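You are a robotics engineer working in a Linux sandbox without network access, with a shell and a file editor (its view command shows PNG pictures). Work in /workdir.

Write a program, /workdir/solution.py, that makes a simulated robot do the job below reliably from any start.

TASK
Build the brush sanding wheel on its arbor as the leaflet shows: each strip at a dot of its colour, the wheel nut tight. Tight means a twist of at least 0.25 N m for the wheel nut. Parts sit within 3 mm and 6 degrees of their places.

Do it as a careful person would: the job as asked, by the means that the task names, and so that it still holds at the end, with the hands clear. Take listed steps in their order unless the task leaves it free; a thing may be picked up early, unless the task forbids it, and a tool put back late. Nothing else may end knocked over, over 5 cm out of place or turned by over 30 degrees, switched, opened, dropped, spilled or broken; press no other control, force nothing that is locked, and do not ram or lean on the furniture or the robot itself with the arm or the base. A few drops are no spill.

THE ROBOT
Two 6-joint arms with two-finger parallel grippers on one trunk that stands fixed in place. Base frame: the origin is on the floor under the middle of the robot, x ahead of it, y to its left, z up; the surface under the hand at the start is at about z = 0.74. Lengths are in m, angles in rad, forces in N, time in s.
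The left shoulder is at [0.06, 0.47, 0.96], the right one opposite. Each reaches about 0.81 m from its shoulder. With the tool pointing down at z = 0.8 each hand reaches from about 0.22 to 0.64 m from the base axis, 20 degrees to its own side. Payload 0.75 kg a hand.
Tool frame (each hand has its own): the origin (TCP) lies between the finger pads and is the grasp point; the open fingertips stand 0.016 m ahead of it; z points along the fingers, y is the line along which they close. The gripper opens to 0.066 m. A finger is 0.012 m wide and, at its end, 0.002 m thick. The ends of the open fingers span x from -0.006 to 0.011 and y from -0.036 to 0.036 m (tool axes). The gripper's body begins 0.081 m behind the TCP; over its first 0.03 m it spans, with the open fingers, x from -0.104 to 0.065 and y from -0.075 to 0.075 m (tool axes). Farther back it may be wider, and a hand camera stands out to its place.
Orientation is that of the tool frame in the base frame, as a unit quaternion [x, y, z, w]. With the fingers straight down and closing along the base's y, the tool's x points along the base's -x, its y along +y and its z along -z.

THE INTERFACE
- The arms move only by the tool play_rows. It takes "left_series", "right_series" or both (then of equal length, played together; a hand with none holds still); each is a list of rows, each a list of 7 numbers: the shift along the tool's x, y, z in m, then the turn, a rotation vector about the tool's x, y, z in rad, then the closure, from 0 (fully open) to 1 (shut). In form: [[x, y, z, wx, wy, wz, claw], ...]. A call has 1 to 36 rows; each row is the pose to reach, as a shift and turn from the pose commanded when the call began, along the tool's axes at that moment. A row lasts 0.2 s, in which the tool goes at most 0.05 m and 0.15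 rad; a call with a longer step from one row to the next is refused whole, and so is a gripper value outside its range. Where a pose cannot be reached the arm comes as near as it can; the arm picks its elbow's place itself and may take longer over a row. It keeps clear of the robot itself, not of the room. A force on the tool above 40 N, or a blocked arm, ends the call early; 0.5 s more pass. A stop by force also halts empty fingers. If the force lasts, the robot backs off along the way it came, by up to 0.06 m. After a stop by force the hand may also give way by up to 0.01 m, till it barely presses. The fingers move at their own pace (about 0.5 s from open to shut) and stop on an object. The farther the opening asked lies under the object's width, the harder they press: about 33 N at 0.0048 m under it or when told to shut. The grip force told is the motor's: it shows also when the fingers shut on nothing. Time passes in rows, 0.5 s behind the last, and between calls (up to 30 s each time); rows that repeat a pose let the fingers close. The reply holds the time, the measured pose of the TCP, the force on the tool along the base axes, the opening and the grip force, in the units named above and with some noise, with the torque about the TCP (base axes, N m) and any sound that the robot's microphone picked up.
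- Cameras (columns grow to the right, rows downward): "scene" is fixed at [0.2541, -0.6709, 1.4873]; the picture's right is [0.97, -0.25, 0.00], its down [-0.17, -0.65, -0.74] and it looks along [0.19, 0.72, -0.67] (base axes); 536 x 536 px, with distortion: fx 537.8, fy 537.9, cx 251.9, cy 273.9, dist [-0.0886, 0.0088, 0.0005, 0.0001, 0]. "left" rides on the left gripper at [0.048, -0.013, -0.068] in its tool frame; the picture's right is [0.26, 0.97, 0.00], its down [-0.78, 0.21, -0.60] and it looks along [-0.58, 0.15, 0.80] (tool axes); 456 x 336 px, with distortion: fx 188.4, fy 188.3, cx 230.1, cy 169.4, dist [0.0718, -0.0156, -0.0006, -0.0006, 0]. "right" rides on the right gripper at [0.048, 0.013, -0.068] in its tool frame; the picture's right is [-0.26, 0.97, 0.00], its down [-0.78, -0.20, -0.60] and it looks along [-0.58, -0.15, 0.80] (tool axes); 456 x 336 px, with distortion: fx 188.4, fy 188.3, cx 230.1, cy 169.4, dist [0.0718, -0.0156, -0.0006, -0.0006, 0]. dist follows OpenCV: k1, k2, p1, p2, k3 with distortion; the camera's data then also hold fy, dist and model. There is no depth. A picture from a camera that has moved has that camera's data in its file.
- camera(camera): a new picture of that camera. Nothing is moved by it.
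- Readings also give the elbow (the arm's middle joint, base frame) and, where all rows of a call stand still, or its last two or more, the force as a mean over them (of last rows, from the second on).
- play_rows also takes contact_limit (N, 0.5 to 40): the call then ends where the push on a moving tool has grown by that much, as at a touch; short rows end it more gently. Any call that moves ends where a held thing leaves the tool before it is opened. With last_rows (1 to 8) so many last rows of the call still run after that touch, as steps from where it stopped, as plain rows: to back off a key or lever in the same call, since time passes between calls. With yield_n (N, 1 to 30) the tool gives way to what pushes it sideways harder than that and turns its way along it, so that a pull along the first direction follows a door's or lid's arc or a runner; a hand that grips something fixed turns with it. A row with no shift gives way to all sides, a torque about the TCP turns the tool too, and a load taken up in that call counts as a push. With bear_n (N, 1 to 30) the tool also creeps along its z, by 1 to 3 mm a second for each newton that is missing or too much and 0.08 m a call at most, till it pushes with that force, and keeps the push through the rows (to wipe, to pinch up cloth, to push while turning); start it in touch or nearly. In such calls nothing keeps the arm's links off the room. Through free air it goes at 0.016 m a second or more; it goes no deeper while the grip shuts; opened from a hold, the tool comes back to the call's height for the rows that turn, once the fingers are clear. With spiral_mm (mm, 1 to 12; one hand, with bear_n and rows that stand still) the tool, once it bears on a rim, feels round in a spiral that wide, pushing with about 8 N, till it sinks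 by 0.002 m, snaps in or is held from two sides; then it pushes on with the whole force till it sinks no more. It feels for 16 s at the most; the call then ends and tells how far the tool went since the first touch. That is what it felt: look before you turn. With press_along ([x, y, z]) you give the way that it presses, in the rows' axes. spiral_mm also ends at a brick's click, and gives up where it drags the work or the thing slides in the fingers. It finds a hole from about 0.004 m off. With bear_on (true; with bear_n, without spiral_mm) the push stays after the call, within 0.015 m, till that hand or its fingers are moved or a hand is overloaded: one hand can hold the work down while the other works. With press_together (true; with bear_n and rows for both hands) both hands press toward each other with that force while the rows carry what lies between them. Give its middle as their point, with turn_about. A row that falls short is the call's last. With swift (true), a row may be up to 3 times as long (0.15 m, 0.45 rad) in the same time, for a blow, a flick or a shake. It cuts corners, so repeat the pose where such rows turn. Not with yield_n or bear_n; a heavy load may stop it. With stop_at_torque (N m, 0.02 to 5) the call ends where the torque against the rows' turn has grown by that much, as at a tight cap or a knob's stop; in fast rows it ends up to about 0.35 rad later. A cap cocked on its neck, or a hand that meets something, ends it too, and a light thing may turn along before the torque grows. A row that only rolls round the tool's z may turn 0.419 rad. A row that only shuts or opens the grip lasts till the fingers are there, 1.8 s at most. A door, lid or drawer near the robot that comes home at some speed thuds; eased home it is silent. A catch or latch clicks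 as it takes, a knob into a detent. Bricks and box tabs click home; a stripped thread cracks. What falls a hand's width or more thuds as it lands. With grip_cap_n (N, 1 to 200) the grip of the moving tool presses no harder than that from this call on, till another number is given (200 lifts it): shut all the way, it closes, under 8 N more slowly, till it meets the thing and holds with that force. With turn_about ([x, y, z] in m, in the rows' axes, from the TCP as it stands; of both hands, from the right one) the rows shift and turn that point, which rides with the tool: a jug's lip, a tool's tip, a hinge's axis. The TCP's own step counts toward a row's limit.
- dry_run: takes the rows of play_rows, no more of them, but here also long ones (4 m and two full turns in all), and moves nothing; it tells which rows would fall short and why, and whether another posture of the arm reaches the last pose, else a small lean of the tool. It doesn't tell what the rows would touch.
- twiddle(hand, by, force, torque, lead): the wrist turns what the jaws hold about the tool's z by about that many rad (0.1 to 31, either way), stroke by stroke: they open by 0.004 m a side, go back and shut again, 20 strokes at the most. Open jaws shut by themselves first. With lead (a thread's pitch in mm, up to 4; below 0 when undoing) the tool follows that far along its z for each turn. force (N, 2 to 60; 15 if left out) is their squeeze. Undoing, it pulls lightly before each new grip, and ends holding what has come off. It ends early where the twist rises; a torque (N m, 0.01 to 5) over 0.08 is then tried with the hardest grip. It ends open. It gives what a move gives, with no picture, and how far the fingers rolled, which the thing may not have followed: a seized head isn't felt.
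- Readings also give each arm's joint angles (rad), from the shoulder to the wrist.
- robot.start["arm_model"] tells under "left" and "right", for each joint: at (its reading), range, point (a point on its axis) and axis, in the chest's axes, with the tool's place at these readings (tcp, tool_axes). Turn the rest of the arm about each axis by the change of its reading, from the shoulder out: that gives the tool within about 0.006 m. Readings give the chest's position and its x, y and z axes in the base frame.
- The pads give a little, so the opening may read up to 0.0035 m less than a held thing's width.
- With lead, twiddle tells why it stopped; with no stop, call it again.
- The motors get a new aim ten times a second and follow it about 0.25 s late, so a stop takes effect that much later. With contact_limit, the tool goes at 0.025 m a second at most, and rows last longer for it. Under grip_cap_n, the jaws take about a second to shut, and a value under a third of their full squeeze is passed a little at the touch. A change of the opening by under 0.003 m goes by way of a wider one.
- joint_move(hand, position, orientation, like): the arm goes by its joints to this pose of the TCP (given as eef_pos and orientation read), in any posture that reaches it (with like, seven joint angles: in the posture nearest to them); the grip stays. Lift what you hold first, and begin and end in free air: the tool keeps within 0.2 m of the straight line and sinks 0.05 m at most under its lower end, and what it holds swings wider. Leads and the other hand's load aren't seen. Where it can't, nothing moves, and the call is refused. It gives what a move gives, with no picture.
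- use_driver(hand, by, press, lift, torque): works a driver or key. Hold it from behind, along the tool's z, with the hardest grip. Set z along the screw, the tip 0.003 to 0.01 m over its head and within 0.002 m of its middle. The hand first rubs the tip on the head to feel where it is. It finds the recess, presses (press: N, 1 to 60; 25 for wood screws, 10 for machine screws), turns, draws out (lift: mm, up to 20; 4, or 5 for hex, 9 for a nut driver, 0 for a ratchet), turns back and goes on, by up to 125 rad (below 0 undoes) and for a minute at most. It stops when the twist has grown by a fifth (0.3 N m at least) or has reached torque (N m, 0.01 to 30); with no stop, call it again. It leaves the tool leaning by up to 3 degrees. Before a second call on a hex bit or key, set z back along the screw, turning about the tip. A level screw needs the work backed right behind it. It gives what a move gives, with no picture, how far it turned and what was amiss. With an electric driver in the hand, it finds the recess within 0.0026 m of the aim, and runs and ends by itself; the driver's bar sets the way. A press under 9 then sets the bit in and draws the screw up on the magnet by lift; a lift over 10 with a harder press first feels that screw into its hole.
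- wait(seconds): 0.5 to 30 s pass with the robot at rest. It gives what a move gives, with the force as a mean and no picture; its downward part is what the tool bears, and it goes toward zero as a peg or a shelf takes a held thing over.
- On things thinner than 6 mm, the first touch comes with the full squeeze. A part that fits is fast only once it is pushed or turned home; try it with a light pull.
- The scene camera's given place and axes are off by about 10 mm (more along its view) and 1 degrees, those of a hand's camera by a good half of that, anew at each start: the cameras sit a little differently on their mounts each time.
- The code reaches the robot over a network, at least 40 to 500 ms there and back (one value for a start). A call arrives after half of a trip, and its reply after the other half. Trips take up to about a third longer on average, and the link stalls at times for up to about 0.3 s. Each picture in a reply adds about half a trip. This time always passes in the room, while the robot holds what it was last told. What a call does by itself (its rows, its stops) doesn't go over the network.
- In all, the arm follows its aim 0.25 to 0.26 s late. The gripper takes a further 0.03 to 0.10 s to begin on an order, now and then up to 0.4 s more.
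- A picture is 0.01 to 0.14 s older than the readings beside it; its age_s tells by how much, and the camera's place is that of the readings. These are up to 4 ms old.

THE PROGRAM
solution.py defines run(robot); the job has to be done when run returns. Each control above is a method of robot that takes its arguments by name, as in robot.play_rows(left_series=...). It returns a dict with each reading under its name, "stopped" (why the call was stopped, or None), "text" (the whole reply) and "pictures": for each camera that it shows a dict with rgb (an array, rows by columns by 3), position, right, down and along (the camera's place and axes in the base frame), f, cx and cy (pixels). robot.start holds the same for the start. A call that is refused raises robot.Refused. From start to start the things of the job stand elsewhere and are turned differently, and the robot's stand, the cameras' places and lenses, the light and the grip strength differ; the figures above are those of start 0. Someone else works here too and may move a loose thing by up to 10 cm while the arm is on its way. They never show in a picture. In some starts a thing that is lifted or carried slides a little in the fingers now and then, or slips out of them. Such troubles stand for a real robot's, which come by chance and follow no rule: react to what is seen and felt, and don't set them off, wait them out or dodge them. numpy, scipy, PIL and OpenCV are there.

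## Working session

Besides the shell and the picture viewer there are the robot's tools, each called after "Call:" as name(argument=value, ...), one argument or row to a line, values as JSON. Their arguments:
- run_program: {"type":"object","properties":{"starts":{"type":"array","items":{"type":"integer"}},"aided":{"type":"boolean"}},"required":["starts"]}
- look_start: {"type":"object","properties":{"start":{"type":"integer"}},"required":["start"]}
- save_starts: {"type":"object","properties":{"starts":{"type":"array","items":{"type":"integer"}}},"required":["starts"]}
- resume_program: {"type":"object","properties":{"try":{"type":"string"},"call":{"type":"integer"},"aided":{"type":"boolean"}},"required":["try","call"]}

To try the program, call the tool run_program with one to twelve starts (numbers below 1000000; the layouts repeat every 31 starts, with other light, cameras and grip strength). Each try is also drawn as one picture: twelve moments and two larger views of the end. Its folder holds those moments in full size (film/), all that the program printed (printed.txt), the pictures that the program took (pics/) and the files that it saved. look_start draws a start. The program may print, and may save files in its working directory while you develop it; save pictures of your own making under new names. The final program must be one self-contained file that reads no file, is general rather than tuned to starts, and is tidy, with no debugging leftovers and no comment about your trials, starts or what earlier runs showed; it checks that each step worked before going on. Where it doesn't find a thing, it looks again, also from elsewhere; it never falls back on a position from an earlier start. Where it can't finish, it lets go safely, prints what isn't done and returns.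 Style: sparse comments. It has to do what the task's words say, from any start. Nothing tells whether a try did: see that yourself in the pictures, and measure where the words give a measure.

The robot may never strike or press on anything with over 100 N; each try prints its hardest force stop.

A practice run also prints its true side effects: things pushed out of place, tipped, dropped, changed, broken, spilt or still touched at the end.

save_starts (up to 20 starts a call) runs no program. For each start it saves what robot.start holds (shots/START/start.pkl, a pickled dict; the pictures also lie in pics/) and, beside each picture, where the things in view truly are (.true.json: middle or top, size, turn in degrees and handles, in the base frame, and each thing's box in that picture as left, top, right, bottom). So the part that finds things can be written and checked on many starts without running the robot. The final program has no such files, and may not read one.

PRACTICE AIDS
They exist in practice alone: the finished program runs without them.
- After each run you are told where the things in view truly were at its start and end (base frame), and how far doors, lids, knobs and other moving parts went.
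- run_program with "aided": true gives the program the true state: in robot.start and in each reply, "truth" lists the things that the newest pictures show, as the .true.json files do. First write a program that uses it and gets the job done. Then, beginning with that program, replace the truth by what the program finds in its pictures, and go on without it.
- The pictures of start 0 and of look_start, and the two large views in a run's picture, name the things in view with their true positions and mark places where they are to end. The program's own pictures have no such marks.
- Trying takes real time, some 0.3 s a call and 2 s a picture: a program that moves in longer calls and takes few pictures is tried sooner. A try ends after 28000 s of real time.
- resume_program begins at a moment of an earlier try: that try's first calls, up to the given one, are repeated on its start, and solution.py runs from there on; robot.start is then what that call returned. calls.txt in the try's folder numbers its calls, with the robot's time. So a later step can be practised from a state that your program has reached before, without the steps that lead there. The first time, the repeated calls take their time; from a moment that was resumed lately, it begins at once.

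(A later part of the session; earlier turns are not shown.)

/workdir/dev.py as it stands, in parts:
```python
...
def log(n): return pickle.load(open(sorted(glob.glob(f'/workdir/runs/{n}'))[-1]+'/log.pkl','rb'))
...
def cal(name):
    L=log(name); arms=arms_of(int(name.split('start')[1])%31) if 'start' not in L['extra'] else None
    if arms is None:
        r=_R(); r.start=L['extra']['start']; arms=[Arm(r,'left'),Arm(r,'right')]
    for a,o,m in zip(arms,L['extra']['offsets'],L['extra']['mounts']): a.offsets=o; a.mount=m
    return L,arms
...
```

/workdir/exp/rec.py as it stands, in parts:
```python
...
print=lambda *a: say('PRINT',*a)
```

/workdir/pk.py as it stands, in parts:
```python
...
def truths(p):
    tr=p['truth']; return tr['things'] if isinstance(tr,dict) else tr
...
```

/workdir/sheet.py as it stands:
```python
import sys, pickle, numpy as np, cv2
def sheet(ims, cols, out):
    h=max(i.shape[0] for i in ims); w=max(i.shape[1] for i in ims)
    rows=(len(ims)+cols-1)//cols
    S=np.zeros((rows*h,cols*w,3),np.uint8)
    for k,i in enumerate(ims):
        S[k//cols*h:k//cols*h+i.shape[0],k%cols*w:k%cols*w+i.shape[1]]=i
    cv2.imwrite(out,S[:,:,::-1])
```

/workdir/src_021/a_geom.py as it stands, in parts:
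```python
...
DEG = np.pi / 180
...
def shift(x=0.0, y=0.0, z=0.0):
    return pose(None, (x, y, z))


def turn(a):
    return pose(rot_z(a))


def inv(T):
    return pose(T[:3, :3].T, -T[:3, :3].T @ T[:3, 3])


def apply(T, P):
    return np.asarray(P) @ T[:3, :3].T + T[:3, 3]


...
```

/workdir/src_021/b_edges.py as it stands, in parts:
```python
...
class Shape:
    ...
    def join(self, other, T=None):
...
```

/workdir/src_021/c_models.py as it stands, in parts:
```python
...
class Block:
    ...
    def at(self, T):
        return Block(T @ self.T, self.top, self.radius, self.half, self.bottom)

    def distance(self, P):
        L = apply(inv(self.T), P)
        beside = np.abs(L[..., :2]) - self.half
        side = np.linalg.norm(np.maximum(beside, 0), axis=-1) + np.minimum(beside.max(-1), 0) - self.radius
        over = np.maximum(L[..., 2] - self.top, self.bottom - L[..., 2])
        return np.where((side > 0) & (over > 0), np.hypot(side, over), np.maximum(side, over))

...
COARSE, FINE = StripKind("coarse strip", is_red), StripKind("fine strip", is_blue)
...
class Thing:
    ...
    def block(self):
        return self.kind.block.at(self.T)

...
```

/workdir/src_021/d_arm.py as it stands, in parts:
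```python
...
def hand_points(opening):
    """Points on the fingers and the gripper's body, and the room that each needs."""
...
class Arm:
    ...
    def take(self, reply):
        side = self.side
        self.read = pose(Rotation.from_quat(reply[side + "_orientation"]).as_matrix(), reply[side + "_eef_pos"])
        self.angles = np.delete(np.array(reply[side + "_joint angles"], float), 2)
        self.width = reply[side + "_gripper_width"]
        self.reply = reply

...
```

```bash
cd /workdir && sed -n 1,60p runs/021_start23/out.txt | cut -c1-200; cat fv.py; cat dev.py | head -60
```

```text
== checkpoint stock call 52 t 80.8
hub [544.7 -123.0 739.6 -20]
flange [488.4 161.1 740.0 0]
flange [419.3 -0.3 738.3 0]
wheel nut [427.7 -78.1 739.0 43]
spacer collar [618.2 -68.2 738.2 -0]
rack [571.3 306.1 740.0 6]
rack [511.2 -300.2 740.0 13]
plate [574.7 36.2 739.9 0] [array([ 12.5,   0.8,  -0.6, -52.5,   7.3,  29.3]), array([ 23.1,   2.5,   1.7, -39.8, -32.9,   1.9])]
>attempt spacer collar . . @52 t81
 >slide_on spacer collar @52 t81
  >route spacer collar . 0.1352 @52 t81
   = (inf left g(0,10) [0.0 0.0 0.0 0] [574.7 36.2 753.9 0] 0)
  >make_room spacer collar @52 t81
   >move_aside hub . @52 t81
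    >route hub . 0.04 @52 t81
     = (0.0472 right g(29,30) [0.0 0.0 0.0 180] [370.0 -160.0 740.0 60] 4)
    >pick right hub g(29,30) [0.0 0.0 0.0 180] @52 t81
     see#24 hub 0.86 424 [ 0.3 -1.  -0.9  1.1 -4.   0.1]
     miss [ 0.2 -0.3  0.3]
    >set_down right [370.0 -160.0 740.0 60] 0.066 @59 t126
     >check_hold right @61 t133
      held#25 3 best 0.87 [ 0.1 -0.1 -0.  -1.1 -2.3  2.5]
     miss [-0.8 -0.4 -2.7]
    = True
   = True
  >route spacer collar . 0.1352 @67 t145
   = (5.449 right g(0,40) [0.0 0.0 0.0 -140] [330.0 -60.0 740.0 180] None)
  >pick right spacer collar g(0,40) [0.0 0.0 0.0 -140] @67 t145
   see#26 spacer collar 0.80 94 [ 0.2 -0.2 -0.2  1.4 -7.6 -0. ]
   miss [-0.  -1.4 -1.1]
  >set_down right [330.0 -60.0 740.0 180] 0.058 @73 t162
   >check_hold right @75 t170
    held#27 2 best 0.85 [-0.1 -0.1  0.4 -0.3 -3.6  0. ]
   miss [ 0.2 -0.1 -0.4]
   >regain @80 t180
   ! Stopped the right arm stopped in row 3 (right hand): the force on the tool passed its limit at 40 N (the readings are from after the stop); the commanded pose is now the measured one
  ! Stopped the right arm stopped in row 3 (right hand): the force on the tool passed its limit at 40 N (the readings are from after the stop); the commanded pose is now the measured one
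PRINT Trying again: the right arm stopped in row 3 (right hand): the force on the tool passed its limit at 40 N (the readings are from after the stop); the commanded pose is now the measured one.
 >slide_on spacer collar @81 t181
  >search spacer collar @81 t181
   >spot . spacer collar @89 t206
    spotted 3 (array([331.2, -59.4, 747.8]), 'up', array([ 0.,  0., 10.]), 'x', array([10.,  0.,  0.]))
    = True
  >route spacer collar . 0.1352 @89 t206
   = (1.554 left g(0,40) [0.0 0.0 0.0 80] [574.7 36.2 753.9 120] 0)
  >pick left spacer collar g(0,40) [0.0 0.0 0.0 80] @89 t206
   see#31 spacer collar 0.37 94 [-13.5 -12.9   1.7   2.6   0.6  -0. ]
   ! Lost the spacer collar is not where it was
  ! Lost the spacer collar is not where it was
PRINT Trying again: the spacer collar is not where it was.
 >slide_on spacer collar @93 t219
  >search spacer collar @93 t219
   >spot . spacer collar @102 t251
    spotted 3 (array([ 337.5, -109.7,  746.5]), 'up', array([ 0.,  0., 10.]), 'x', array([10., -0.,  0.]))
    = True
  >route spacer collar . 0.1352 @102 t251
   = (2.105 left g(0,40) [0.0 0.0 0.0 140] [574.7 36.2 753.9 120] 0)
  >pick left spacer collar g(0,40) [0.0 0.0 0.0 140] @102 t251
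   see#35 spacer collar 0.55 94 [ 0.1  2.4  0.5  9.1 -6.1  0. ]
# usage: fv.py run scale cols idx[:crop] ... draws best fit of each kind in each picture
from dev import *
L,arms=cal(sys.argv[1]); sc=float(sys.argv[2]); cols=int(sys.argv[3]); K={k.name:k for k in (COLLAR,FLANGE,HUB,NUT,COARSE,FINE,RACK,WHEEL)}
ims=[]
for a in sys.argv[4:]:
    crop=None
    if ':' in a: a,c=a.split(':'); crop=tuple(map(int,c.split(',')))
    n=int(a); v=mkview(arms,L['pics'][n]); best={}
    for m,k,g,T,s in L['extra']['fits']:
        if m==n and (k not in best or s>best[k][1]+0.1): best[k]=(T,s)
    ims.append(draw(v,[(K[k].shape,T) for k,(T,s) in best.items()],sc,crop,text=f'{n} '+' '.join('%.2f'%s for T,s in best.values())))
sheet(ims,cols,'v/a.png')
import sys,glob,pickle,json,os,time
for _f in sorted(glob.glob('/workdir/src/*.py')):
    exec(compile(open(_f).read(),_f,'exec'))
from sheet import sheet
np.set_printoptions(linewidth=200,suppress=True,precision=3)
def start(s): return pickle.load(open(f'/workdir/shots/{s}/start.pkl','rb'))
def log(n): return pickle.load(open(sorted(glob.glob(f'/workdir/runs/{n}'))[-1]+'/log.pkl','rb'))
def rd(r,h): return pose(Rotation.from_quat(r[h+'_orientation']).as_matrix(),r[h+'_eef_pos'])
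def draw(view,items,sc=2,crop=None,gamma=0.7,text=''):
    im=(255*(view.soft/255)**gamma).astype(np.uint8)
    x0,y0,x1,y1=crop or (0,0,im.shape[1],im.shape[0])
    im=cv2.resize(im[y0:y1,x0:x1],None,fx=sc,fy=sc,interpolation=cv2.INTER_CUBIC)
    for n,(sh,T) in enumerate(items):
        k,uv,nr,d=sh.visible(view,T)
        for u in uv: cv2.circle(im,tuple((((u-[x0,y0]+0.5)*sc-0.5)*16).round().astype(int).tolist()),10,[(0,255,0),(255,255,0),(0,255,255),(255,0,255)][n%4],-1,cv2.LINE_AA,4)
    cv2.putText(im,text,(3,12),0,0.42,(255,128,0),1,cv2.LINE_AA)
    return im
def bundle(make,x0,items,sig_x,reaches=(3,2,1.5,1.5),verbose=True):
    """items: dicts view,T,prior,sigma,(arg),(group). make(x,arg)->Shape. groups share T"""
    x=np.array(x0,float); n=len(x)
    groups={}
    for i,it in enumerate(items): groups.setdefault(it.get('group',i),[]).append(it)
    for reach in reaches:
        cache={}
        def shapes(arg):
            if arg not in cache:
                cache[arg]=(make(x,arg),[make(x+np.eye(n)[j]*1e-5,arg).rows[:,:3] for j in range(n)])
            return cache[arg]
        H=np.diag(np.array(sig_x,float)**-2.); g=H@(np.array(x0)-x); back=[]; E=[]
        for G in groups.values():
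            T=G[0]['T']; held=np.diag(np.array(G[0]['sigma'],float)**-2)
            A=held.copy(); B=np.zeros((6,n)); b=held@to_vec(inv(T)@G[0]['prior'])
            for it in G:
                v=it['view']; sh,ds=shapes(it.get('arg'))
                k,uv,nr,dark=sh.visible(v,T)
                if len(k)<6: continue
                off,cl=match_edges(v,uv,nr,dark,reach)
                w=cl*sh.rows[k,14]*np.clip(1-(off/(reach+0.3))**2,0,None)**2/0.64
                J=pixel_jacobian(v,T,sh.rows[k,:3],nr)
                Jx=np.array([((v.project(apply(T,d[k]))-uv)*nr).sum(1)/1e-5 for d in ds]).T
                A+=(J.T*w)@J; B+=(J.T*w)@Jx; b+=J.T@(w*off); H+=(Jx.T*w)@Jx; g+=Jx.T@(w*off); E.append((off,w))
            Ai=np.linalg.inv(A); H-=B.T@Ai@B; g-=B.T@Ai@b; back.append((G,Ai,B,b))
        dx=np.linalg.solve(H,g); x=x+dx
        for G,Ai,B,b in back:
            T=G[0]['T']@to_pose(Ai@(b-B@dx))
            for it in G: it['T']=T
        o=np.concatenate([e[0] for e in E]); w=np.concatenate([e[1] for e in E])
        if verbose: print(reach,'rms',np.sqrt((w*o*o).sum()/w.sum()).round(3),x.round(2))
    if verbose: print('sd',np.sqrt(np.diag(np.linalg.inv(H))).round(2))
    return x
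class _R: pass
def arms_of(st):
    r=_R(); r.start=start(st); return [Arm(r,'left'),Arm(r,'right')]
def mkview(arms,p):
    arm=arms[p['cam']=='right']; v=View(p); v.arm=arm; v.width=p['state'][p['cam']+'_gripper_width']; v.q=arm.inverse(v.given@arm.given_mount@PADS); arm.place(v); return v
def cal(name):
    L=log(name); arms=arms_of(int(name.split('start')[1])%31) if 'start' not in L['extra'] else None
    if arms is None:
        r=_R(); r.start=L['extra']['start']; arms=[Arm(r,'left'),Arm(r,'right')]
    for a,o,m in zip(arms,L['extra']['offsets'],L['extra']['mounts']): a.offsets=o; a.mount=m
```

```bash
cd /workdir && cat > lg.py <<'E'
# usage: lg.py run first last : compact call log
from dev import *
L=log(sys.argv[1]); a,b=int(sys.argv[2]),int(sys.argv[3])
for i,(n,kw,rep,tag) in enumerate(L['log'][a:b],a+1):
    side=kw.get('hand') or kw.get('camera') or ('left' if 'left_series' in kw else 'right')
    s=f"{i} {n[:6]} {side[0]} {tag[:8]} t{rep.get('t',0):.1f}"
    if n!='camera':
        rows=kw.get(side+'_series')
        s+=f" n{len(rows) if rows else 0} p{np.round(np.array(rep[side+'_eef_pos'])*1000).astype(int)} F{np.round(rep[side+'_wrist_force']).astype(int)} w{rep[side+'_gripper_width']*1000:.1f} g{rep[side+'_finger_force']:.0f}"
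        if len(sys.argv)>4: s+=f" q{np.round(np.delete(rep[side+'_joint angles'],2),2)}"
        if rep['stopped']: s+=' STOP '+rep['stopped'][:110]
        s+=''.join(f' [{k}: {v}]' for k,v in rep.items() if 'sound' in k or 'heard' in k or 'reach' in k)
    print(s)
E
python3 lg.py 021_start13 112 138; python3 lg.py 021_start23 72 82 q
```

```text
113 play_r r set_down t276.1 n5 p[375  57 822] F[11 15 -7] w66.1 g0
114 play_r r pick t282.6 n25 p[ 309 -520  999] F[10 -1  2] w66.1 g0
115 play_r l pick t289.3 n30 p[356  64 835] F[-8 14  2] w64.1 g0
116 play_r l pick t291.6 n8 p[362  66 825] F[ 1 -2  4] w64.1 g0
117 camera l pick t0.0
118 play_r l pick t296.5 n19 p[376  77 791] F[ 1 -3  4] w64.1 g0
119 play_r l pick t298.1 n1 p[377  77 790] F[ 1 -5  5] w57.4 g33
120 play_r l pick t300.8 n6 p[376  76 827] F[-2  8  0] w0.0 g26 STOP stopped in row 6 (left hand): the held thing left the tool; the commanded pose is now the measured one
121 joint_ l regain t301.7 n0 p[376  76 827] F[-5  8  0] w0.0 g25
122 play_r l search t304.6 n11 p[377  65 908] F[-1  0 -7] w66.1 g0
123 camera l search t0.0
124 play_r l search t308.9 n16 p[358 130 903] F[ 11 -11  -1] w66.1 g0
125 camera l search t0.0
126 play_r l search t313.4 n17 p[ 310  524 1001] F[9 2 1] w66.1 g0
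127 play_r r search t319.0 n24 p[366  29 889] F[-10 -14   1] w66.1 g0
128 camera r search t0.0
129 play_r r pick t326.7 n24 p[ 309 -519  999] F[ 9 -2  1] w66.1 g0
130 play_r l pick t332.2 n24 p[401  77 832] F[-11   9   3] w66.1 g0
131 play_r l pick t334.5 n8 p[398  73 823] F[1 1 4] w66.1 g0
132 camera l pick t0.0
133 play_r l pick t339.4 n19 p[388  59 788] F[ 4 -2  4] w66.1 g0
134 play_r l pick t341.0 n1 p[387  58 788] F[-4  4  6] w57.4 g32
135 play_r l pick t342.9 n6 p[387  61 819] F[  0  -1 -12] w57.4 g33
136 play_r l slide_on t345.5 n15 p[510  90 930] F[ 2 -1  4] w0.0 g26 STOP stopped in row 9 (left hand): the held thing left the tool; the commanded pose is now the measured one
137 joint_ l regain t346.4 n0 p[509  90 929] F[-8  6 -3] w0.0 g26
138 play_r l search t349.8 n13 p[498  92 911] F[-21  18  -4] w66.1 g0
73 play_r r pick t162.4 n6 p[621 -78 796] F[ 18  12 -10] w34.6 g31 q[ 0.59  1.    0.98  0.17  0.49 -0.19]
74 play_r r set_down t168.1 n25 p[336 -71 794] F[-1 -3  2] w34.6 g31 q[ 1.22  0.64  1.73 -0.96  0.83  1.98]
75 play_r r set_down t170.3 n8 p[336 -74 783] F[-3 -7  4] w34.6 g31 q[ 1.22  0.66  1.74 -0.98  0.82  2.01]
76 camera r check_ho t0.0
77 play_r r set_down t171.6 n3 p[336 -75 772] F[-3 -8  4] w34.6 g31 q[ 1.22  0.69  1.74 -1.01  0.81  2.04]
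78 play_r r set_down t176.0 n19 p[337 -74 764] F[-4 -8  4] w34.6 g31 q[ 1.22  0.72  1.72 -1.02  0.8   2.06]
79 play_r r set_down t179.4 n14 p[337 -71 761] F[-4 -6 10] w34.6 g31 q[ 1.22  0.73  1.72 -1.04  0.79  2.08]
80 play_r r set_down t180.5 n3 p[337 -73 761] F[-2 -4  1] w48.6 g0 q[ 1.22  0.73  1.73 -1.05  0.8   2.09] STOP stopped in row 3 (right hand): the force on the tool passed its limit at 40 N (the readings are from after the
81 joint_ r regain t181.3 n0 p[337 -73 761] F[-1 -2  0] w48.3 g0 q[ 1.22  0.73  1.73 -1.05  0.8   2.09]
82 play_r r search t185.6 n16 p[330 -50 919] F[ 1  2 -7] w65.4 g0 q[0.95 0.6  1.16 0.13 1.45 1.09]
```

```bash
cd /workdir && python3 fv.py 021_start13 1 3 33 34 37 38 39 40
```

```text
(no output)
```

View /workdir/v/a.png

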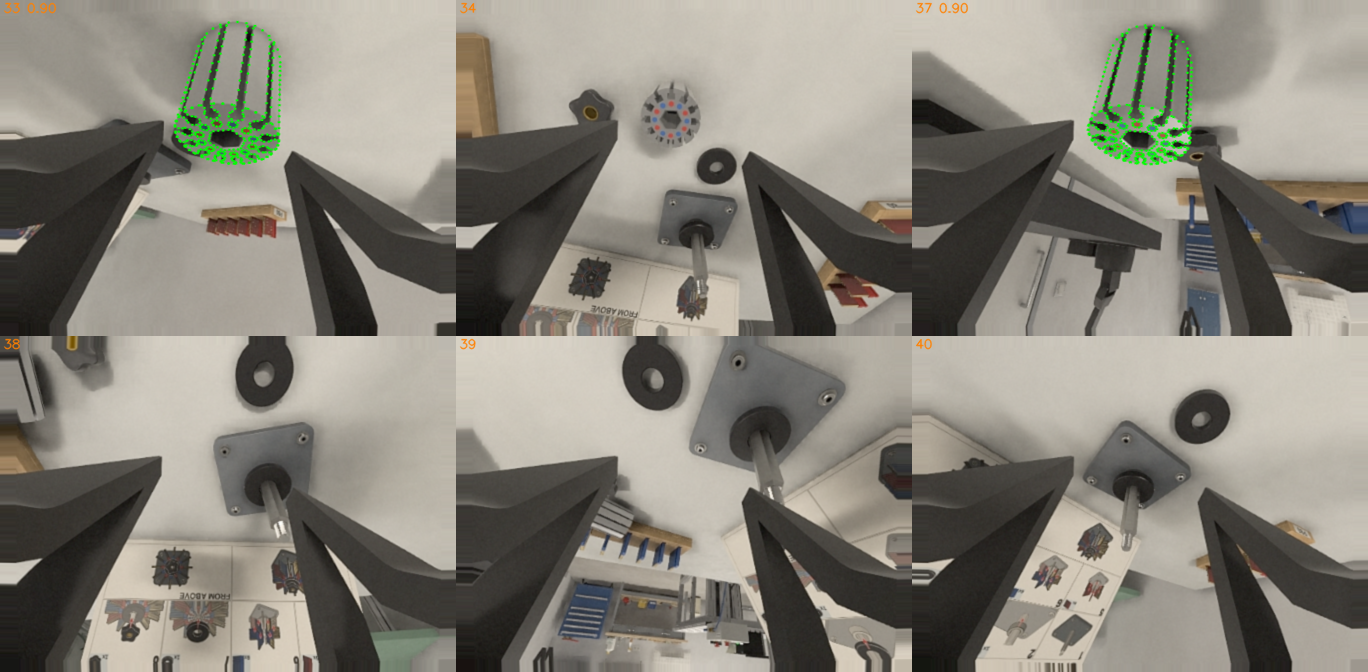

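```bash
cd /workdir && sed -n 60,150p runs/021_start23/out.txt | grep -v "miss\|sunk\|    = " | cut -c1-160; cat pk.py | head -30
```

```text
   see#35 spacer collar 0.55 94 [ 0.1  2.4  0.5  9.1 -6.1  0. ]
  >check_hold left @111 t280
   held#36 2 best 0.90 [-0.8 -0.  -0.3 -1.8  5.3 -0. ]
  >enter left [574.7 36.2 844.1 120] 0.0007 True @113 t282
   = True
 >is_seated spacer collar @122 t313
  see#37 spacer collar 0.73 94 [-1.2 -0.4 -1.2  1.6  8.9 -0.3]
  = True
== checkpoint s1 call 123 t 313.3
>attempt flange . . @123 t313
 >slide_on flange @123 t313
  >route flange . 0.1192 @123 t313
   = (1.106 left g(0,35) [0.0 0.0 0.0 90] [574.7 36.2 769.9 140] 0)
  >pick left flange g(0,35) [0.0 0.0 0.0 90] @123 t313
   see#38 flange 0.88 92 [ 2.1 -2.4 -1.5  0.6 -3.3  0. ]
  >check_hold left @133 t343
   held#39 1 best 0.83 [-0.5  0.   0.4 -1.1 -2.1 -0. ]
  >enter left [574.7 36.2 844.1 140] 0.0007 True @135 t345
   = False
  >check_hold left @139 t359
   held#40 1 best 0.77 [-0.  -0.  -0.   0.1 -0.3 -0. ]
  >enter left [574.7 36.2 844.1 140] 0.0007 True @141 t360
   = True
 >is_seated flange @147 t379
  see#41 flange 0.66 91 [-0.7  0.2 -1.1  2.7 -2.5 -0.2]
  = True
== checkpoint f2 call 148 t 378.6
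>attempt hub . . @148 t379
 >slide_on hub @148 t379
  >route hub . 0.1092 @148 t379
   = (1.427 right g(44,45) [0.0 0.0 0.0 60] [574.7 36.2 779.9 -180] 0)
  >pick right hub g(44,45) [0.0 0.0 0.0 60] @148 t379
   see#42 hub 0.71 425 [ 1.9  1.  -1.   1.  -9.5  7.1]
  >check_hold right @157 t411
   held#43 3 best 0.89 [-0.1 -0.1 -0.3  7.7 -8.8  4. ]
  >enter right [574.7 36.2 844.1 -180] 0.0007 False @159 t412
   = True
 >is_seated hub @167 t442
  see#44 hub 0.74 421 [ 0.7 -0.2 -0.9 -0.1 -3.6  0.4]
  = True
== checkpoint h3 call 168 t 441.5
>attempt coarse strip . . @168 t442
 >slot_in coarse strip hub 3 @168 t442
  >route coarse strip . 0.07 @168 t442
   = (1.039 left g(89,35) [0.0 0.0 0.0 0] [574.5 58.3 814.9 90] 0)
  >pick left coarse strip g(89,35) [0.0 0.0 0.0 0] @168 t442
   see#45 coarse strip 0.07 139 [-5.8  8.1 -0.5 -1.5 -0.6 17.5]
   ! Lost the coarse strip is not where it was
  ! Lost the coarse strip is not where it was
PRINT Trying again: the coarse strip is not where it was.
 >slot_in coarse strip hub 3 @172 t457
  >search coarse strip @172 t457
   >spot . coarse strip @178 t473
    spotted 3 (array([473.1, 298.6, 780.5]), 'up', array([-9.3,  1.4,  3.3]), 'x', array([ 1.7, -3.1, -9.3]))
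  >route coarse strip . 0.07 @178 t473
   = (7.741 left g(180,30) [0.0 0.0 0.0 0] [395.2 180.0 740.0 180] None)
  >pick left coarse strip g(180,30) [0.0 0.0 0.0 0] @178 t473
   see#49 coarse strip 0.73 221 [-4.7 -0.3 -1.2  7.6 -2.6 14.9]
from dev import *
TP={13:(0.575,0.132),23:(0.575,0.032)}
KN={k.name:k for k in (COLLAR,FLANGE,HUB,NUT,COARSE,FINE)}
def truths(p):
    tr=p['truth']; return tr['things'] if isinstance(tr,dict) else tr
def kind_of(t): return next((k for n,k in KN.items() if n.split()[0] in t['name']),None)
def cases(tags=('pick',)):
  for s in (0,1,2,3,4,5,13,23):
    L,arms=cal(f'018_start{s}'); plate=L['extra']['plate']; off=plate[:3,3]-np.r_[TP.get(s,(0.525,0.032)),0.74]; done=set()
    racks=find_racks([mkview(arms,p) for p in L['pics'][:24]])
    W=lambda t:shift(*(t['centre']+off))@turn(t['yaw']*DEG)@shift(*-kind_of(t).middle)
    for n,k,g,T,sc in L['extra']['fits']:
        p=L['pics'][n]
        if p['tag'] not in tags or n in done or k not in KN: continue
        done.add(n); v=mkview(arms,p); K=KN[k]; G=v.T@g
        t=min([t for t in truths(p) if kind_of(t) is K] or [None],key=lambda t:t and np.linalg.norm(t['centre']+off-apply(G,K.middle)))
        if t is None or np.linalg.norm(t['centre']+off-apply(G,K.middle))>0.02: continue
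        others=[(W(o)@shift(*np.random.randn(2)*0.002),kind_of(o)) for o in truths(p) if o is not t and kind_of(o) and np.linalg.norm(np.array(o['centre'])-t['centre'])<0.13]+[(T,RACK) for T,_ in racks]
        true=W(t)
        if K in(HUB,NUT) or K.round: true=shift(*true[:3,3])@turn(yaw_of(G))
        yield s,n,v,K,true,others
if __name__=='__main__':
  np.random.seed(0); R={}
  for s,n,v,K,true,others in cases():
    base=list(v.blockers)
    for d in range(4):
        g=true@shift(*np.random.randn(2)*0.004)@turn(0 if K.round else np.random.randn()*0.03)
        for name,bl,cnt,dep in (('plain',0,1,(1,)),('block',1,1,(1,)),('block3',1,3,(1,)),('block3d',1,2,(0.96,1.04))):
            v.blockers=base+([(inv(v.T)@T,k.shape.solids) for T,k in others] if bl else [])
            t0=time.time(); f=sight(v,K,g,rest_sigma(K,0.008,0.12),0.014,dep,cnt)
```

```bash
cd /workdir && sed -n 1,10p runs/021_start25/out.txt;  sed -n 50,100p runs/021_start25/out.txt | grep -v "sunk" | cut -c1-160; python3 lg.py 021_start25 88 135 q
```

```text
== checkpoint stock call 52 t 98.9
hub [543.5 126.5 738.9 18]
flange [589.7 -53.6 739.4 -0]
flange [747.8 333.4 738.4 0]
wheel nut [300.8 -6.5 740.7 54]
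spacer collar [478.9 208.9 739.6 0]
rack [474.2 366.2 740.0 4]
rack [424.7 -162.2 740.0 1]
plate [519.8 30.0 740.1 -1] [array([ 36.1,   3.1,   1.2, -81.4,   0.1,  90.4]), array([-18.1,  -8.4,   4.5,  39.2,  35.5,   6.5])]
>attempt spacer collar . . @52 t99
== checkpoint f2 call 87 t 210.5
>move_aside flange . @87 t210
 >route flange . 0.04 @87 t210
  = (7.405 right g(0,35) [0.0 0.0 0.0 -120] [370.0 -280.0 740.0 -100] 2)
 >pick right flange g(0,35) [0.0 0.0 0.0 -120] @87 t210
  see#30 flange 0.75 90 [-1.3 -0.1  0.4  3.  -7.5 -0. ]
  miss [11.6 -2.4 20.9]
  miss [11.4 -1.1 21.5]
  miss [10.5 -0.6 21.7]
  ! Lost the grip missed the flange
 ! Lost the grip missed the flange
PRINT Trying again: the grip missed the flange.
>search flange @97 t248
 >spot . flange @103 t258
  spotted 3 (array([589.2, -53. , 745.3]), 'up', array([-0., -0., 10.]), 'x', array([10., -0., -0.]))
  = True
>move_aside flange . @103 t258
 >route flange . 0.04 @103 t258
  = (8.427 right g(0,35) [0.0 0.0 0.0 -120] [370.0 -280.0 740.0 -100] 2)
 >pick right flange g(0,35) [0.0 0.0 0.0 -120] @103 t258
  see#34 flange 0.74 86 [-0.8  0.7 -0.4  2.8 -6.1 -0. ]
  miss [-8.3 17.9 12.5]
  >regain @108 t275
  ! Stopped the right arm stopped in row 16 (right hand): the force on the tool passed its limit at 40 N (the readings are from after the stop); the commanded p
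 ! Stopped the right arm stopped in row 16 (right hand): the force on the tool passed its limit at 40 N (the readings are from after the stop); the commanded po
PRINT Trying again: the right arm stopped in row 16 (right hand): the force on the tool passed its limit at 40 N (the readings are from after the stop); the com
>search flange @109 t276
 >spot . flange @115 t287
  spotted 3 (array([589. , -52.1, 745.2]), 'up', array([-0., -0., 10.]), 'x', array([10.,  0., -0.]))
  = True
>move_aside flange . @115 t287
 >route flange . 0.04 @115 t287
  = (10.96 right g(0,40) [0.0 0.0 0.0 -110] [370.0 -280.0 740.0 -100] 2)
 >pick right flange g(0,40) [0.0 0.0 0.0 -110] @115 t287
  see#38 flange 0.72 88 [-0.2  1.6 -0.7  2.5 -7.8  0. ]
  miss [ 3.5 -7.7 -0.5]
  miss [ 2.1 -3.6 -0.4]
  miss [ 1.4 -3.1 -0.5]
 >set_down right [370.0 -280.0 740.0 -100] 0.066 @123 t313
  >check_hold right @125 t322
   held#39 1 best 0.83 [-1.6 -0.1 -0.4 -2.5 -9.6  0. ]
  miss [-4.   3.1 -4.5]
  miss [-3.4  1.6 -4.3]
 = True
>attempt hub . . @132 t339
 >slide_on hub @132 t339
  >route hub . 0.1092 @132 t339
   = (0.0472 left g(29,30) [0.0 0.0 0.0 60] [519.8 30.0 780.1 119] 0)
  >pick left hub g(29,30) [0.0 0.0 0.0 60] @132 t339
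   see#40 hub 0.96 414 [ 0.   0.1  0.1  1.2 -0.1 -2.2]
   miss [0.6 1.6 0.1]
89 play_r r pick t225.0 n24 p[573 -72 799] F[-13  -8   5] w65.9 g0 q[ 0.59  0.92  1.12  0.44  0.58 -0.81]
90 play_r r pick t227.4 n8 p[580 -68 789] F[-17 -11   4] w65.9 g0 q[ 0.59  0.96  1.07  0.43  0.58 -0.8 ]
91 camera r pick t0.0
92 play_r r pick t232.5 n19 p[602 -48 779] F[-13 -10  17] w65.9 g0 q[ 0.6   1.08  0.86  0.38  0.61 -0.73]
93 play_r r pick t237.1 n19 p[602 -47 780] F[-11  -9  19] w65.9 g0 q[ 0.6   1.08  0.86  0.39  0.61 -0.73]
94 play_r r pick t241.7 n19 p[601 -46 780] F[-10 -10  22] w65.9 g0 q[ 0.6   1.08  0.87  0.4   0.6  -0.74]
95 play_r r pick t243.5 n1 p[600 -46 780] F[-11 -10  22] w0.0 g26 q[ 0.6   1.08  0.86  0.39  0.61 -0.74]
96 play_r r pick t245.8 n3 p[600 -45 780] F[ 4 -1 23] w65.9 g0 q[ 0.6   1.09  0.86  0.4   0.61 -0.75]
97 play_r r pick t247.8 n6 p[588 -65 807] F[19 13 -8] w65.9 g0 q[ 0.58  0.94  1.05  0.43  0.58 -0.8 ]
98 play_r r search t251.2 n12 p[526 -54 898] F[12 12 -3] w65.9 g0 q[ 0.77  0.85  0.8  -0.14  1.18  0.36]
99 camera r search t0.0
100 play_r r search t253.3 n4 p[509 -35 893] F[18 21 -2] w65.9 g0 q[ 0.86  0.83  0.88 -0.31  1.11  0.78]
101 camera r search t0.0
102 play_r r search t257.9 n16 p[ 578 -126  878] F[-22 -11  -2] w65.9 g0 q[ 0.49  0.96  0.68  0.31  1.3  -1.08]
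103 camera r search t0.0
104 play_r r pick t263.6 n8 p[568 -66 799] F[16 10 -7] w65.9 g0 q[ 0.6   0.91  1.12  0.44  0.58 -0.81]
105 play_r r pick t266.0 n8 p[566 -63 776] F[-15  -9   4] w65.9 g0 q[ 0.61  0.97  1.09  0.43  0.58 -0.8 ]
106 camera r pick t0.0
107 play_r r pick t271.1 n19 p[582 -28 771] F[-15 -10  19] w65.9 g0 q[ 0.64  1.1   0.86  0.4   0.62 -0.72]
108 play_r r pick t275.0 n19 p[583 -34 771] F[13  8  1] w65.9 g0 q[ 0.63  1.08  0.88  0.4   0.62 -0.74] STOP stopped in row 16 (right hand): the force on the tool passed its limit at 40 N (the readings are from after th
109 joint_ r regain t276.0 n0 p[583 -35 771] F[3 1 3] w65.9 g0 q[ 0.63  1.08  0.89  0.4   0.61 -0.74]
110 play_r r search t280.5 n16 p[527 -60 884] F[-14 -14  -2] w65.9 g0 q[ 0.76  0.87  0.82 -0.15  1.18  0.36]
111 camera r search t0.0
112 play_r r search t282.7 n4 p[513 -38 893] F[18 21 -2] w65.9 g0 q[ 0.85  0.84  0.88 -0.32  1.11  0.78]
113 camera r search t0.0
114 play_r r search t287.3 n16 p[ 578 -124  875] F[-14  -7   0] w65.9 g0 q[ 0.5   0.96  0.68  0.3   1.3  -1.08]
115 camera r search t0.0
116 play_r r pick t292.6 n8 p[575 -78 793] F[19 11 -8] w65.9 g0 q[ 0.53  0.94  1.11  0.7   0.64 -1.22]
117 play_r r pick t295.0 n8 p[572 -74 769] F[-14  -8   5] w65.9 g0 q[ 0.55  1.    1.09  0.68  0.63 -1.2 ]
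118 camera r pick t0.0
119 play_r r pick t300.1 n19 p[593 -56 755] F[-17 -15  16] w65.9 g0 q[ 0.55  1.12  0.89  0.65  0.65 -1.13]
120 play_r r pick t304.7 n19 p[592 -52 755] F[-17 -14  15] w65.9 g0 q[ 0.56  1.13  0.88  0.65  0.65 -1.13]
121 play_r r pick t309.3 n19 p[591 -51 755] F[-17 -14  16] w65.9 g0 q[ 0.56  1.13  0.88  0.64  0.65 -1.12]
122 play_r r pick t311.0 n1 p[592 -50 755] F[-14 -11  14] w57.0 g33 q[ 0.56  1.13  0.87  0.65  0.65 -1.12]
123 play_r r pick t312.9 n6 p[589 -48 789] F[ 23  13 -10] w57.0 g33 q[ 0.56  1.06  0.89  0.6   0.7  -1.07]
124 play_r r set_down t319.1 n26 p[ 365 -286  781] F[0 0 4] w56.6 g32 q[ 0.23  0.39  2.33  1.35  0.6  -2.43]
125 play_r r set_down t321.5 n8 p[ 360 -281  768] F[-7 -2  6] w56.6 g32 q[ 0.25  0.44  2.32  1.39  0.6  -2.48]
126 camera r check_ho t0.0
127 play_r r set_down t323.4 n2 p[ 362 -288  758] F[2 1 3] w56.6 g32 q[ 0.22  0.47  2.32  1.45  0.6  -2.57]
128 play_r r set_down t328.0 n19 p[ 361 -283  752] F[-4 -3  8] w56.6 g32 q[ 0.23  0.5   2.32  1.49  0.6  -2.62]
129 play_r r set_down t332.6 n19 p[ 361 -285  752] F[-6 -3  7] w56.6 g32 q[ 0.22  0.5   2.32  1.48  0.61 -2.62]
130 play_r r set_down t336.2 n14 p[ 364 -283  751] F[-9 -4 18] w56.6 g32 q[ 0.22  0.51  2.31  1.52  0.61 -2.64]
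131 play_r r set_down t337.6 n3 p[ 367 -284  751] F[-8 -2 12] w65.6 g0 q[ 0.22  0.51  2.31  1.52  0.61 -2.64]
132 play_r r set_down t339.4 n5 p[ 365 -311  782] F[  7   2 -10] w65.9 g0 q[ 0.14  0.39  2.35  1.33  0.64 -2.51]
133 play_r r pick t345.9 n23 p[ 311 -524  999] F[ 2  0 -7] w65.9 g0 q[-0.19 -0.33  2.12 -0.04  1.32 -0.22]
134 play_r l pick t350.7 n20 p[546 155 841] F[-12   6   4] w65.9 g0 q[ 0.44  0.69  1.38  0.62  0.76 -1.22]
135 play_r l pick t353.1 n8 p[549 150 831] F[-11   6   4] w65.9 g0 q[ 0.44  0.72  1.36  0.62  0.75 -1.22]
```

```bash
cd /workdir && cat > meas28.py <<'E'
from pk import *
def tool(L,arms,i,side):
    a=arms[side=='right']; a.take(L['log'][i-1][2]); return a.T
for run,side,calls,tp in (('021_start25','right',(90,92,94,107,108,119,121),(0.525,0.032)),('021_start23','left',range(124,133),(0.575,0.032))):
    L,arms=cal(run); plate=L['extra']['plate']; off=plate[:3,3]-np.r_[tp,0.74]
    S=[t for t in truths(L['extra']['start']) if 'brush strip' in t['name']]
    for c in calls:
        if L['log'][c-1][0]!='play_rows' or side+'_series' not in L['log'][c-1][1]: continue
        T=tool(L,arms,c,side); P,m=hand_points(0.066); print(run,c,np.round(T[:3,3]*1000))
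        for t in S:
            W=shift(*(t['centre']+off))@turn(t['yaw']*DEG)@shift(*-FINE.middle)
            d=FINE.block.at(W).distance(apply(T,P)).min()
            if d<0.03: print('   ',t['centre'],'dist %.1f'%(d*1000),np.round(apply(inv(T)@W,[[-0.0022,0,0.06],[0.0526,0,0.06]])*1000).tolist())
E
python3 meas28.py; ls runs/021_start25/film | head -20
```

```text
021_start25 90 [578. -77. 788.]
    [0.494, -0.16, 0.778] dist 12.7 [[66.0, 49.0, -70.0], [104.0, 20.0, -97.0]]
    [0.534, -0.158, 0.778] dist 11.6 [[48.0, 16.0, -58.0], [86.0, -13.0, -85.0]]
021_start25 92 [600. -57. 778.]
    [0.494, -0.16, 0.778] dist 29.2 [[81.0, 56.0, -99.0], [118.0, 26.0, -126.0]]
    [0.534, -0.158, 0.778] dist 2.6 [[63.0, 23.0, -85.0], [100.0, -7.0, -112.0]]
021_start25 94 [599. -56. 779.]
    [0.494, -0.16, 0.778] dist 28.9 [[81.0, 55.0, -99.0], [118.0, 26.0, -127.0]]
    [0.534, -0.158, 0.778] dist 2.9 [[64.0, 22.0, -85.0], [101.0, -8.0, -113.0]]
021_start25 107 [580. -37. 770.]
    [0.494, -0.16, 0.778] dist 28.2 [[83.0, 34.0, -107.0], [120.0, 5.0, -135.0]]
    [0.534, -0.158, 0.778] dist 10.3 [[65.0, -0.0, -95.0], [103.0, -29.0, -123.0]]
021_start25 108 [581. -44. 770.]
    [0.494, -0.16, 0.778] dist 25.9 [[79.0, 38.0, -103.0], [117.0, 9.0, -131.0]]
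    [0.534, -0.158, 0.778] dist 4.6 [[62.0, 4.0, -91.0], [100.0, -25.0, -119.0]]
021_start25 119 [593. -64. 756.]
    [0.494, -0.16, 0.778] dist 17.0 [[46.0, 73.0, -106.0], [85.0, 52.0, -138.0]]
    [0.534, -0.158, 0.778] dist 2.0 [[33.0, 36.0, -96.0], [72.0, 15.0, -128.0]]
021_start25 121 [591. -60. 756.]
    [0.494, -0.16, 0.778] dist 17.3 [[48.0, 70.0, -108.0], [87.0, 49.0, -140.0]]
    [0.534, -0.158, 0.778] dist 3.4 [[36.0, 33.0, -98.0], [75.0, 13.0, -130.0]]
021_start23 124 [490. 196. 803.]
    [0.478, 0.292, 0.778] dist 26.2 [[102.0, -16.0, -78.0], [57.0, -10.0, -46.0]]
    [0.518, 0.296, 0.778] dist 27.0 [[105.0, 24.0, -80.0], [61.0, 30.0, -48.0]]
021_start23 125 [490. 188. 791.]
    [0.478, 0.292, 0.778] dist 16.0 [[102.0, -14.0, -91.0], [57.0, -9.0, -60.0]]
    [0.518, 0.296, 0.778] dist 15.9 [[105.0, 26.0, -93.0], [61.0, 31.0, -62.0]]
    [0.557, 0.3, 0.778] dist 27.9 [[109.0, 65.0, -95.0], [64.0, 70.0, -64.0]]
021_start23 127 [495. 163. 759.]
    [0.478, 0.292, 0.778] dist 9.1 [[103.0, -20.0, -133.0], [58.0, -14.0, -101.0]]
    [0.518, 0.296, 0.778] dist 13.6 [[106.0, 20.0, -135.0], [62.0, 26.0, -103.0]]
    [0.557, 0.3, 0.778] dist 29.4 [[110.0, 59.0, -137.0], [66.0, 65.0, -105.0]]
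021_start23 128 [491. 168. 756.]
    [0.478, 0.292, 0.778] dist 6.5 [[98.0, -16.0, -131.0], [53.0, -10.0, -100.0]]
    [0.518, 0.296, 0.778] dist 10.0 [[101.0, 24.0, -134.0], [57.0, 30.0, -103.0]]
    [0.557, 0.3, 0.778] dist 26.9 [[105.0, 63.0, -136.0], [60.0, 69.0, -105.0]]
021_start23 129 [491. 167. 755.]
    [0.478, 0.292, 0.778] dist 6.9 [[98.0, -16.0, -132.0], [53.0, -10.0, -101.0]]
    [0.518, 0.296, 0.778] dist 10.6 [[101.0, 24.0, -135.0], [57.0, 30.0, -103.0]]
    [0.557, 0.3, 0.778] dist 26.5 [[105.0, 63.0, -137.0], [60.0, 69.0, -106.0]]
021_start23 130 [492. 166. 756.]
    [0.478, 0.292, 0.778] dist 7.2 [[99.0, -17.0, -133.0], [54.0, -11.0, -102.0]]
    [0.518, 0.296, 0.778] dist 11.9 [[102.0, 23.0, -135.0], [58.0, 29.0, -104.0]]
    [0.557, 0.3, 0.778] dist 27.5 [[106.0, 62.0, -138.0], [61.0, 68.0, -106.0]]
021_start23 131 [493. 168. 791.]
    [0.478, 0.292, 0.778] dist 15.9 [[119.0, -17.0, -103.0], [74.0, -12.0, -72.0]]
    [0.518, 0.296, 0.778] dist 18.3 [[122.0, 23.0, -105.0], [77.0, 28.0, -74.0]]
021_start23 132 [571.  38. 899.]
00_0s.png
01_48s.png
02_123s.png
03_200s.png
04_311s.png
05_480s.png
06_675s.png
07_879s.png
08_1083s.png
09_1345s.png
10_1662s.png
11_2025s.png
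```

```bash
cd /workdir && python3 -c "
import cv2
a=cv2.imread('start0/pics/000_scene.png'); print(a.shape)
cv2.imwrite('v/a.png',cv2.resize(a,None,fx=1.6,fy=1.6,interpolation=cv2.INTER_CUBIC))"
```

```text
(536, 536, 3)
```

View /workdir/v/a.png

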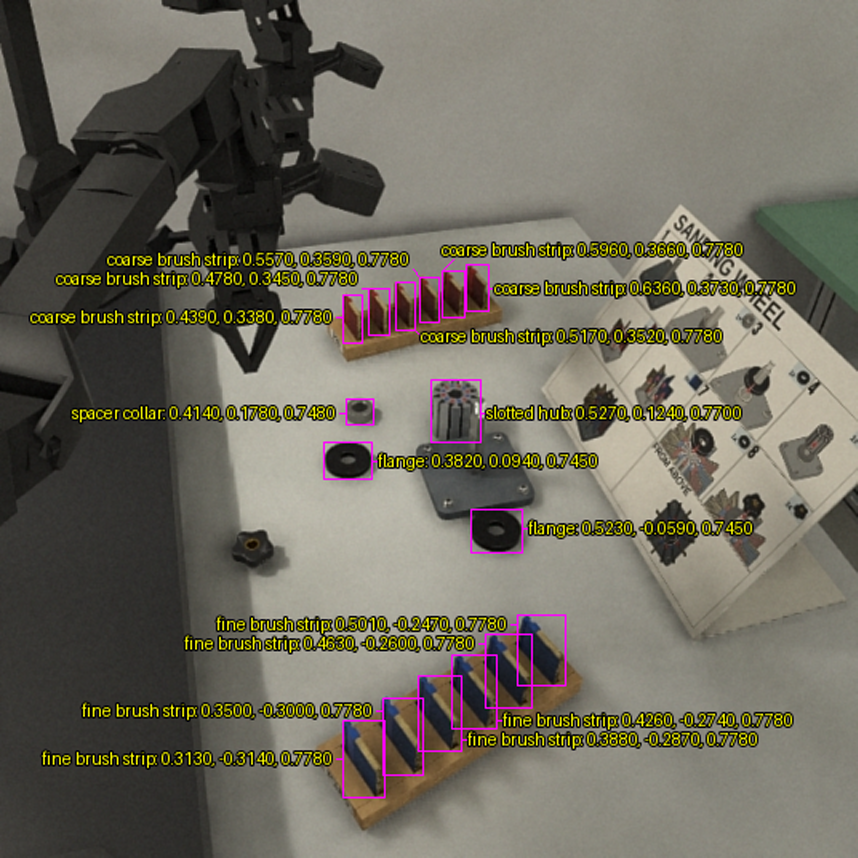

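```bash
cd /workdir && sed -n 478,640p runs/021_start23/out.txt | grep -v "miss\|>sunk\|>check_hold" | cut -c1-130
```

```text
 >slot_in fine strip hub 0 @499 t1344
  >route fine strip . 0.07 @499 t1344
   = (10.29 right g(-90,20) [0.0 0.0 0.0 0] [336.5 -35.7 740.0 -105] None)
  >pick right fine strip g(-90,20) [0.0 0.0 0.0 0] @499 t1344
   see#101 fine strip 0.88 225 [-0.3  1.9 -1.6  1.9 21.6  4.1]
  >set_down right [336.5 -35.7 740.0 -105] 0.066 @506 t1367
    held#102 3 best 0.93 [-0.9 -0.4  0.  -2.2 21.8 -1.9]
  >route fine strip . 0.07 @514 t1386
   = (7.922 left g(180,50) [0.0 0.0 0.0 0] [596.8 36.4 814.9 0] 0)
  >pick left fine strip g(180,50) [0.0 0.0 0.0 0] @514 t1386
   see#103 fine strip 0.67 236 [-4.6  0.4  0.3  5.7  4.8 -0.3]
   held#104 3 best 0.73 [ 0.6 -1.1 -0.8 -1.5 -0.2  1.1]
  see#104 wheel 0.94 188 [ -0.3  -1.2  -0.5  -4.3  -0.3 -46.3]
   held#105 3 best 0.72 [ 0.3 -0.  -0.1 -2.   1.9  3.6]
  see#105 wheel 0.17 23 [ 0.2  0.1  0.2  0.1  0.6 -1.8]
  >enter left [596.4 34.4 839.5 -2] 0.0007 @530 t1436
    = 0.001445
    = 0.001883
   = False
   held#106 3 best 0.65 [ 0.1  0.5 -0.1  9.   2.   5. ]
  see#106 wheel 0.09 14 [ 0.2 -0.1  0.1  0.4  0.7 -4. ]
  >enter left [596.4 34.4 839.5 -2] 0.0007 @538 t1460
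    = 0.0007888
    = 0.0008833
   = False
   held#107 3 best 0.70 [ 0.1 -0.2  0.3 -3.9 -0.4  1.3]
  see#107 wheel 0.94 136 [ -0.1  -1.1  -0.7  -4.4   1.6 -58.1]
   held#108 3 best 0.81 [ 0.7  0.1  2.  -1.8  1.6 -2.6]
  see#108 wheel 0.07 11 [ 0.1 -0.1  0.1  0.2  0.2 -0.5]
  >enter left [597.8 34.2 839.2 -3] 0.0007 @552 t1498
    = -0.0009303
    = -0.0002952
   = False
   held#109 3 best 0.77 [-0.1  0.3  1.5  5.9  2.9 -4.7]
  see#109 wheel 0.18 24 [ 0.3 -0.   0.1 -0.1  0.7  1.6]
  >enter left [595.8 34.3 839.2 -3] 0.0007 @558 t1514
    = 0.007354
    = 0.007354
   = True
   = -0.011
  >regain @566 t1541
  ! Stopped the left arm stopped in row 3 (left hand): the force on the tool passed its limit at 40 N (the readings are from after
PRINT Trying again: the left arm stopped in row 3 (left hand): the force on the tool passed its limit at 40 N (the readings are fr
 >put_aside left @567 t1542
  >lift_out left @567 t1542
   = True
  >set_down left [344.8 100.0 740.0 0] 0.0283 @568 t1545
 >slot_in fine strip hub 0 @576 t1569
  >route fine strip . 0.07 @576 t1569
   = (7.922 left g(180,50) [0.0 0.0 0.0 0] [596.8 36.4 814.9 0] 0)
  >pick left fine strip g(180,50) [0.0 0.0 0.0 0] @576 t1569
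   see#110 fine strip 0.80 235 [  4.9  -0.7   0.5   2.3   0.4 -14.2]
   held#111 3 best 0.61 [ 1.  -0.7 -0.  -0.9 -0.8 19.2]
  see#111 wheel 0.92 156 [-0.3 -1.  -0.3 -3.8  2.7 37.8]
   held#112 3 best 0.56 [-0.   0.  -0.7  1.   1.2  0. ]
  see#112 wheel 0.53 63 [ 0.2 -0.2 -0.2  0.2  0.9  1.4]
  >enter left [596.6 36.5 839.5 3] 0.0007 @589 t1595
    = 0.001689
    = 0.002109
   = False
   held#113 3 best 0.67 [ -0.    0.2  -0.1   0.7   0.9 -11.4]
  see#113 wheel 0.14 21 [ 0.1 -0.2  0.   1.   0.7 -5.9]
  >enter left [596.6 36.5 839.5 3] 0.0007 @598 t1624
    = 0.002025
    = 0.002257
   = False
   held#114 3 best 0.73 [ 0.4  0.1  0.  -0.2 -0.1 -8.4]
  see#114 wheel 0.95 178 [-0.3 -1.1 -0.6 -4.6  0.9  6.6]
   held#115 3 best 0.73 [ 0.1 -0.   0.7 -2.5  0.4 -3. ]
  see#115 wheel 0.23 33 [ 0.2  0.1 -0.  -0.5  0.7  1.5]
  >enter left [597.5 35.8 839.3 1] 0.0007 @609 t1648
    = 0.0009698
    = 0.00138
   = False
   held#116 3 best 0.71 [-0.1  0.3  0.1  4.7  2.2 -2.6]
  see#116 wheel 0.15 27 [ 0.3  0.  -0.   0.6  1.2 -7.8]
  >enter left [595.5 35.8 839.3 1] 0.0007 @616 t1668
    = 0.006902
    = 0.006902
   = True
   = -0.007009
  >is_caught left [596.5 35.7 814.3 1] @621 t1688
   = True
 >slot_state fine strip hub @625 t1696
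  see#117 wheel 0.92 142 [ -0.2  -1.2  -0.5  -5.    1.8 -22.6]
  see#118 wheel 0.96 229 [ -0.7   0.7  -0.8   1.9  -0.3 -22.2]
  = (True False)
== checkpoint f13 call 628 t 1700.2
>attempt fine strip . . @628 t1700
 >slot_in fine strip hub 4 @628 t1700
  >route fine strip . 0.07 @628 t1700
   = (5.417 right g(-90,20) [0.0 0.0 0.0 0] [352.2 -177.8 740.0 45] None)
  >pick right fine strip g(-90,20) [0.0 0.0 0.0 0] @628 t1700
   see#119 fine strip 0.90 225 [-0.6  1.6 -1.8  0.8 20.8  2.3]
  >set_down right [352.2 -177.8 740.0 45] 0.066 @635 t1724
    held#120 3 best 0.93 [-1.  -0.2 -0.1 -4.3 21.  -0.4]
  >route fine strip . 0.07 @643 t1743
   = (3.115 right g(89,55) [0.0 0.0 0.0 0] [563.5 55.3 814.9 120] 0)
  >pick right fine strip g(89,55) [0.0 0.0 0.0 0] @643 t1743
```

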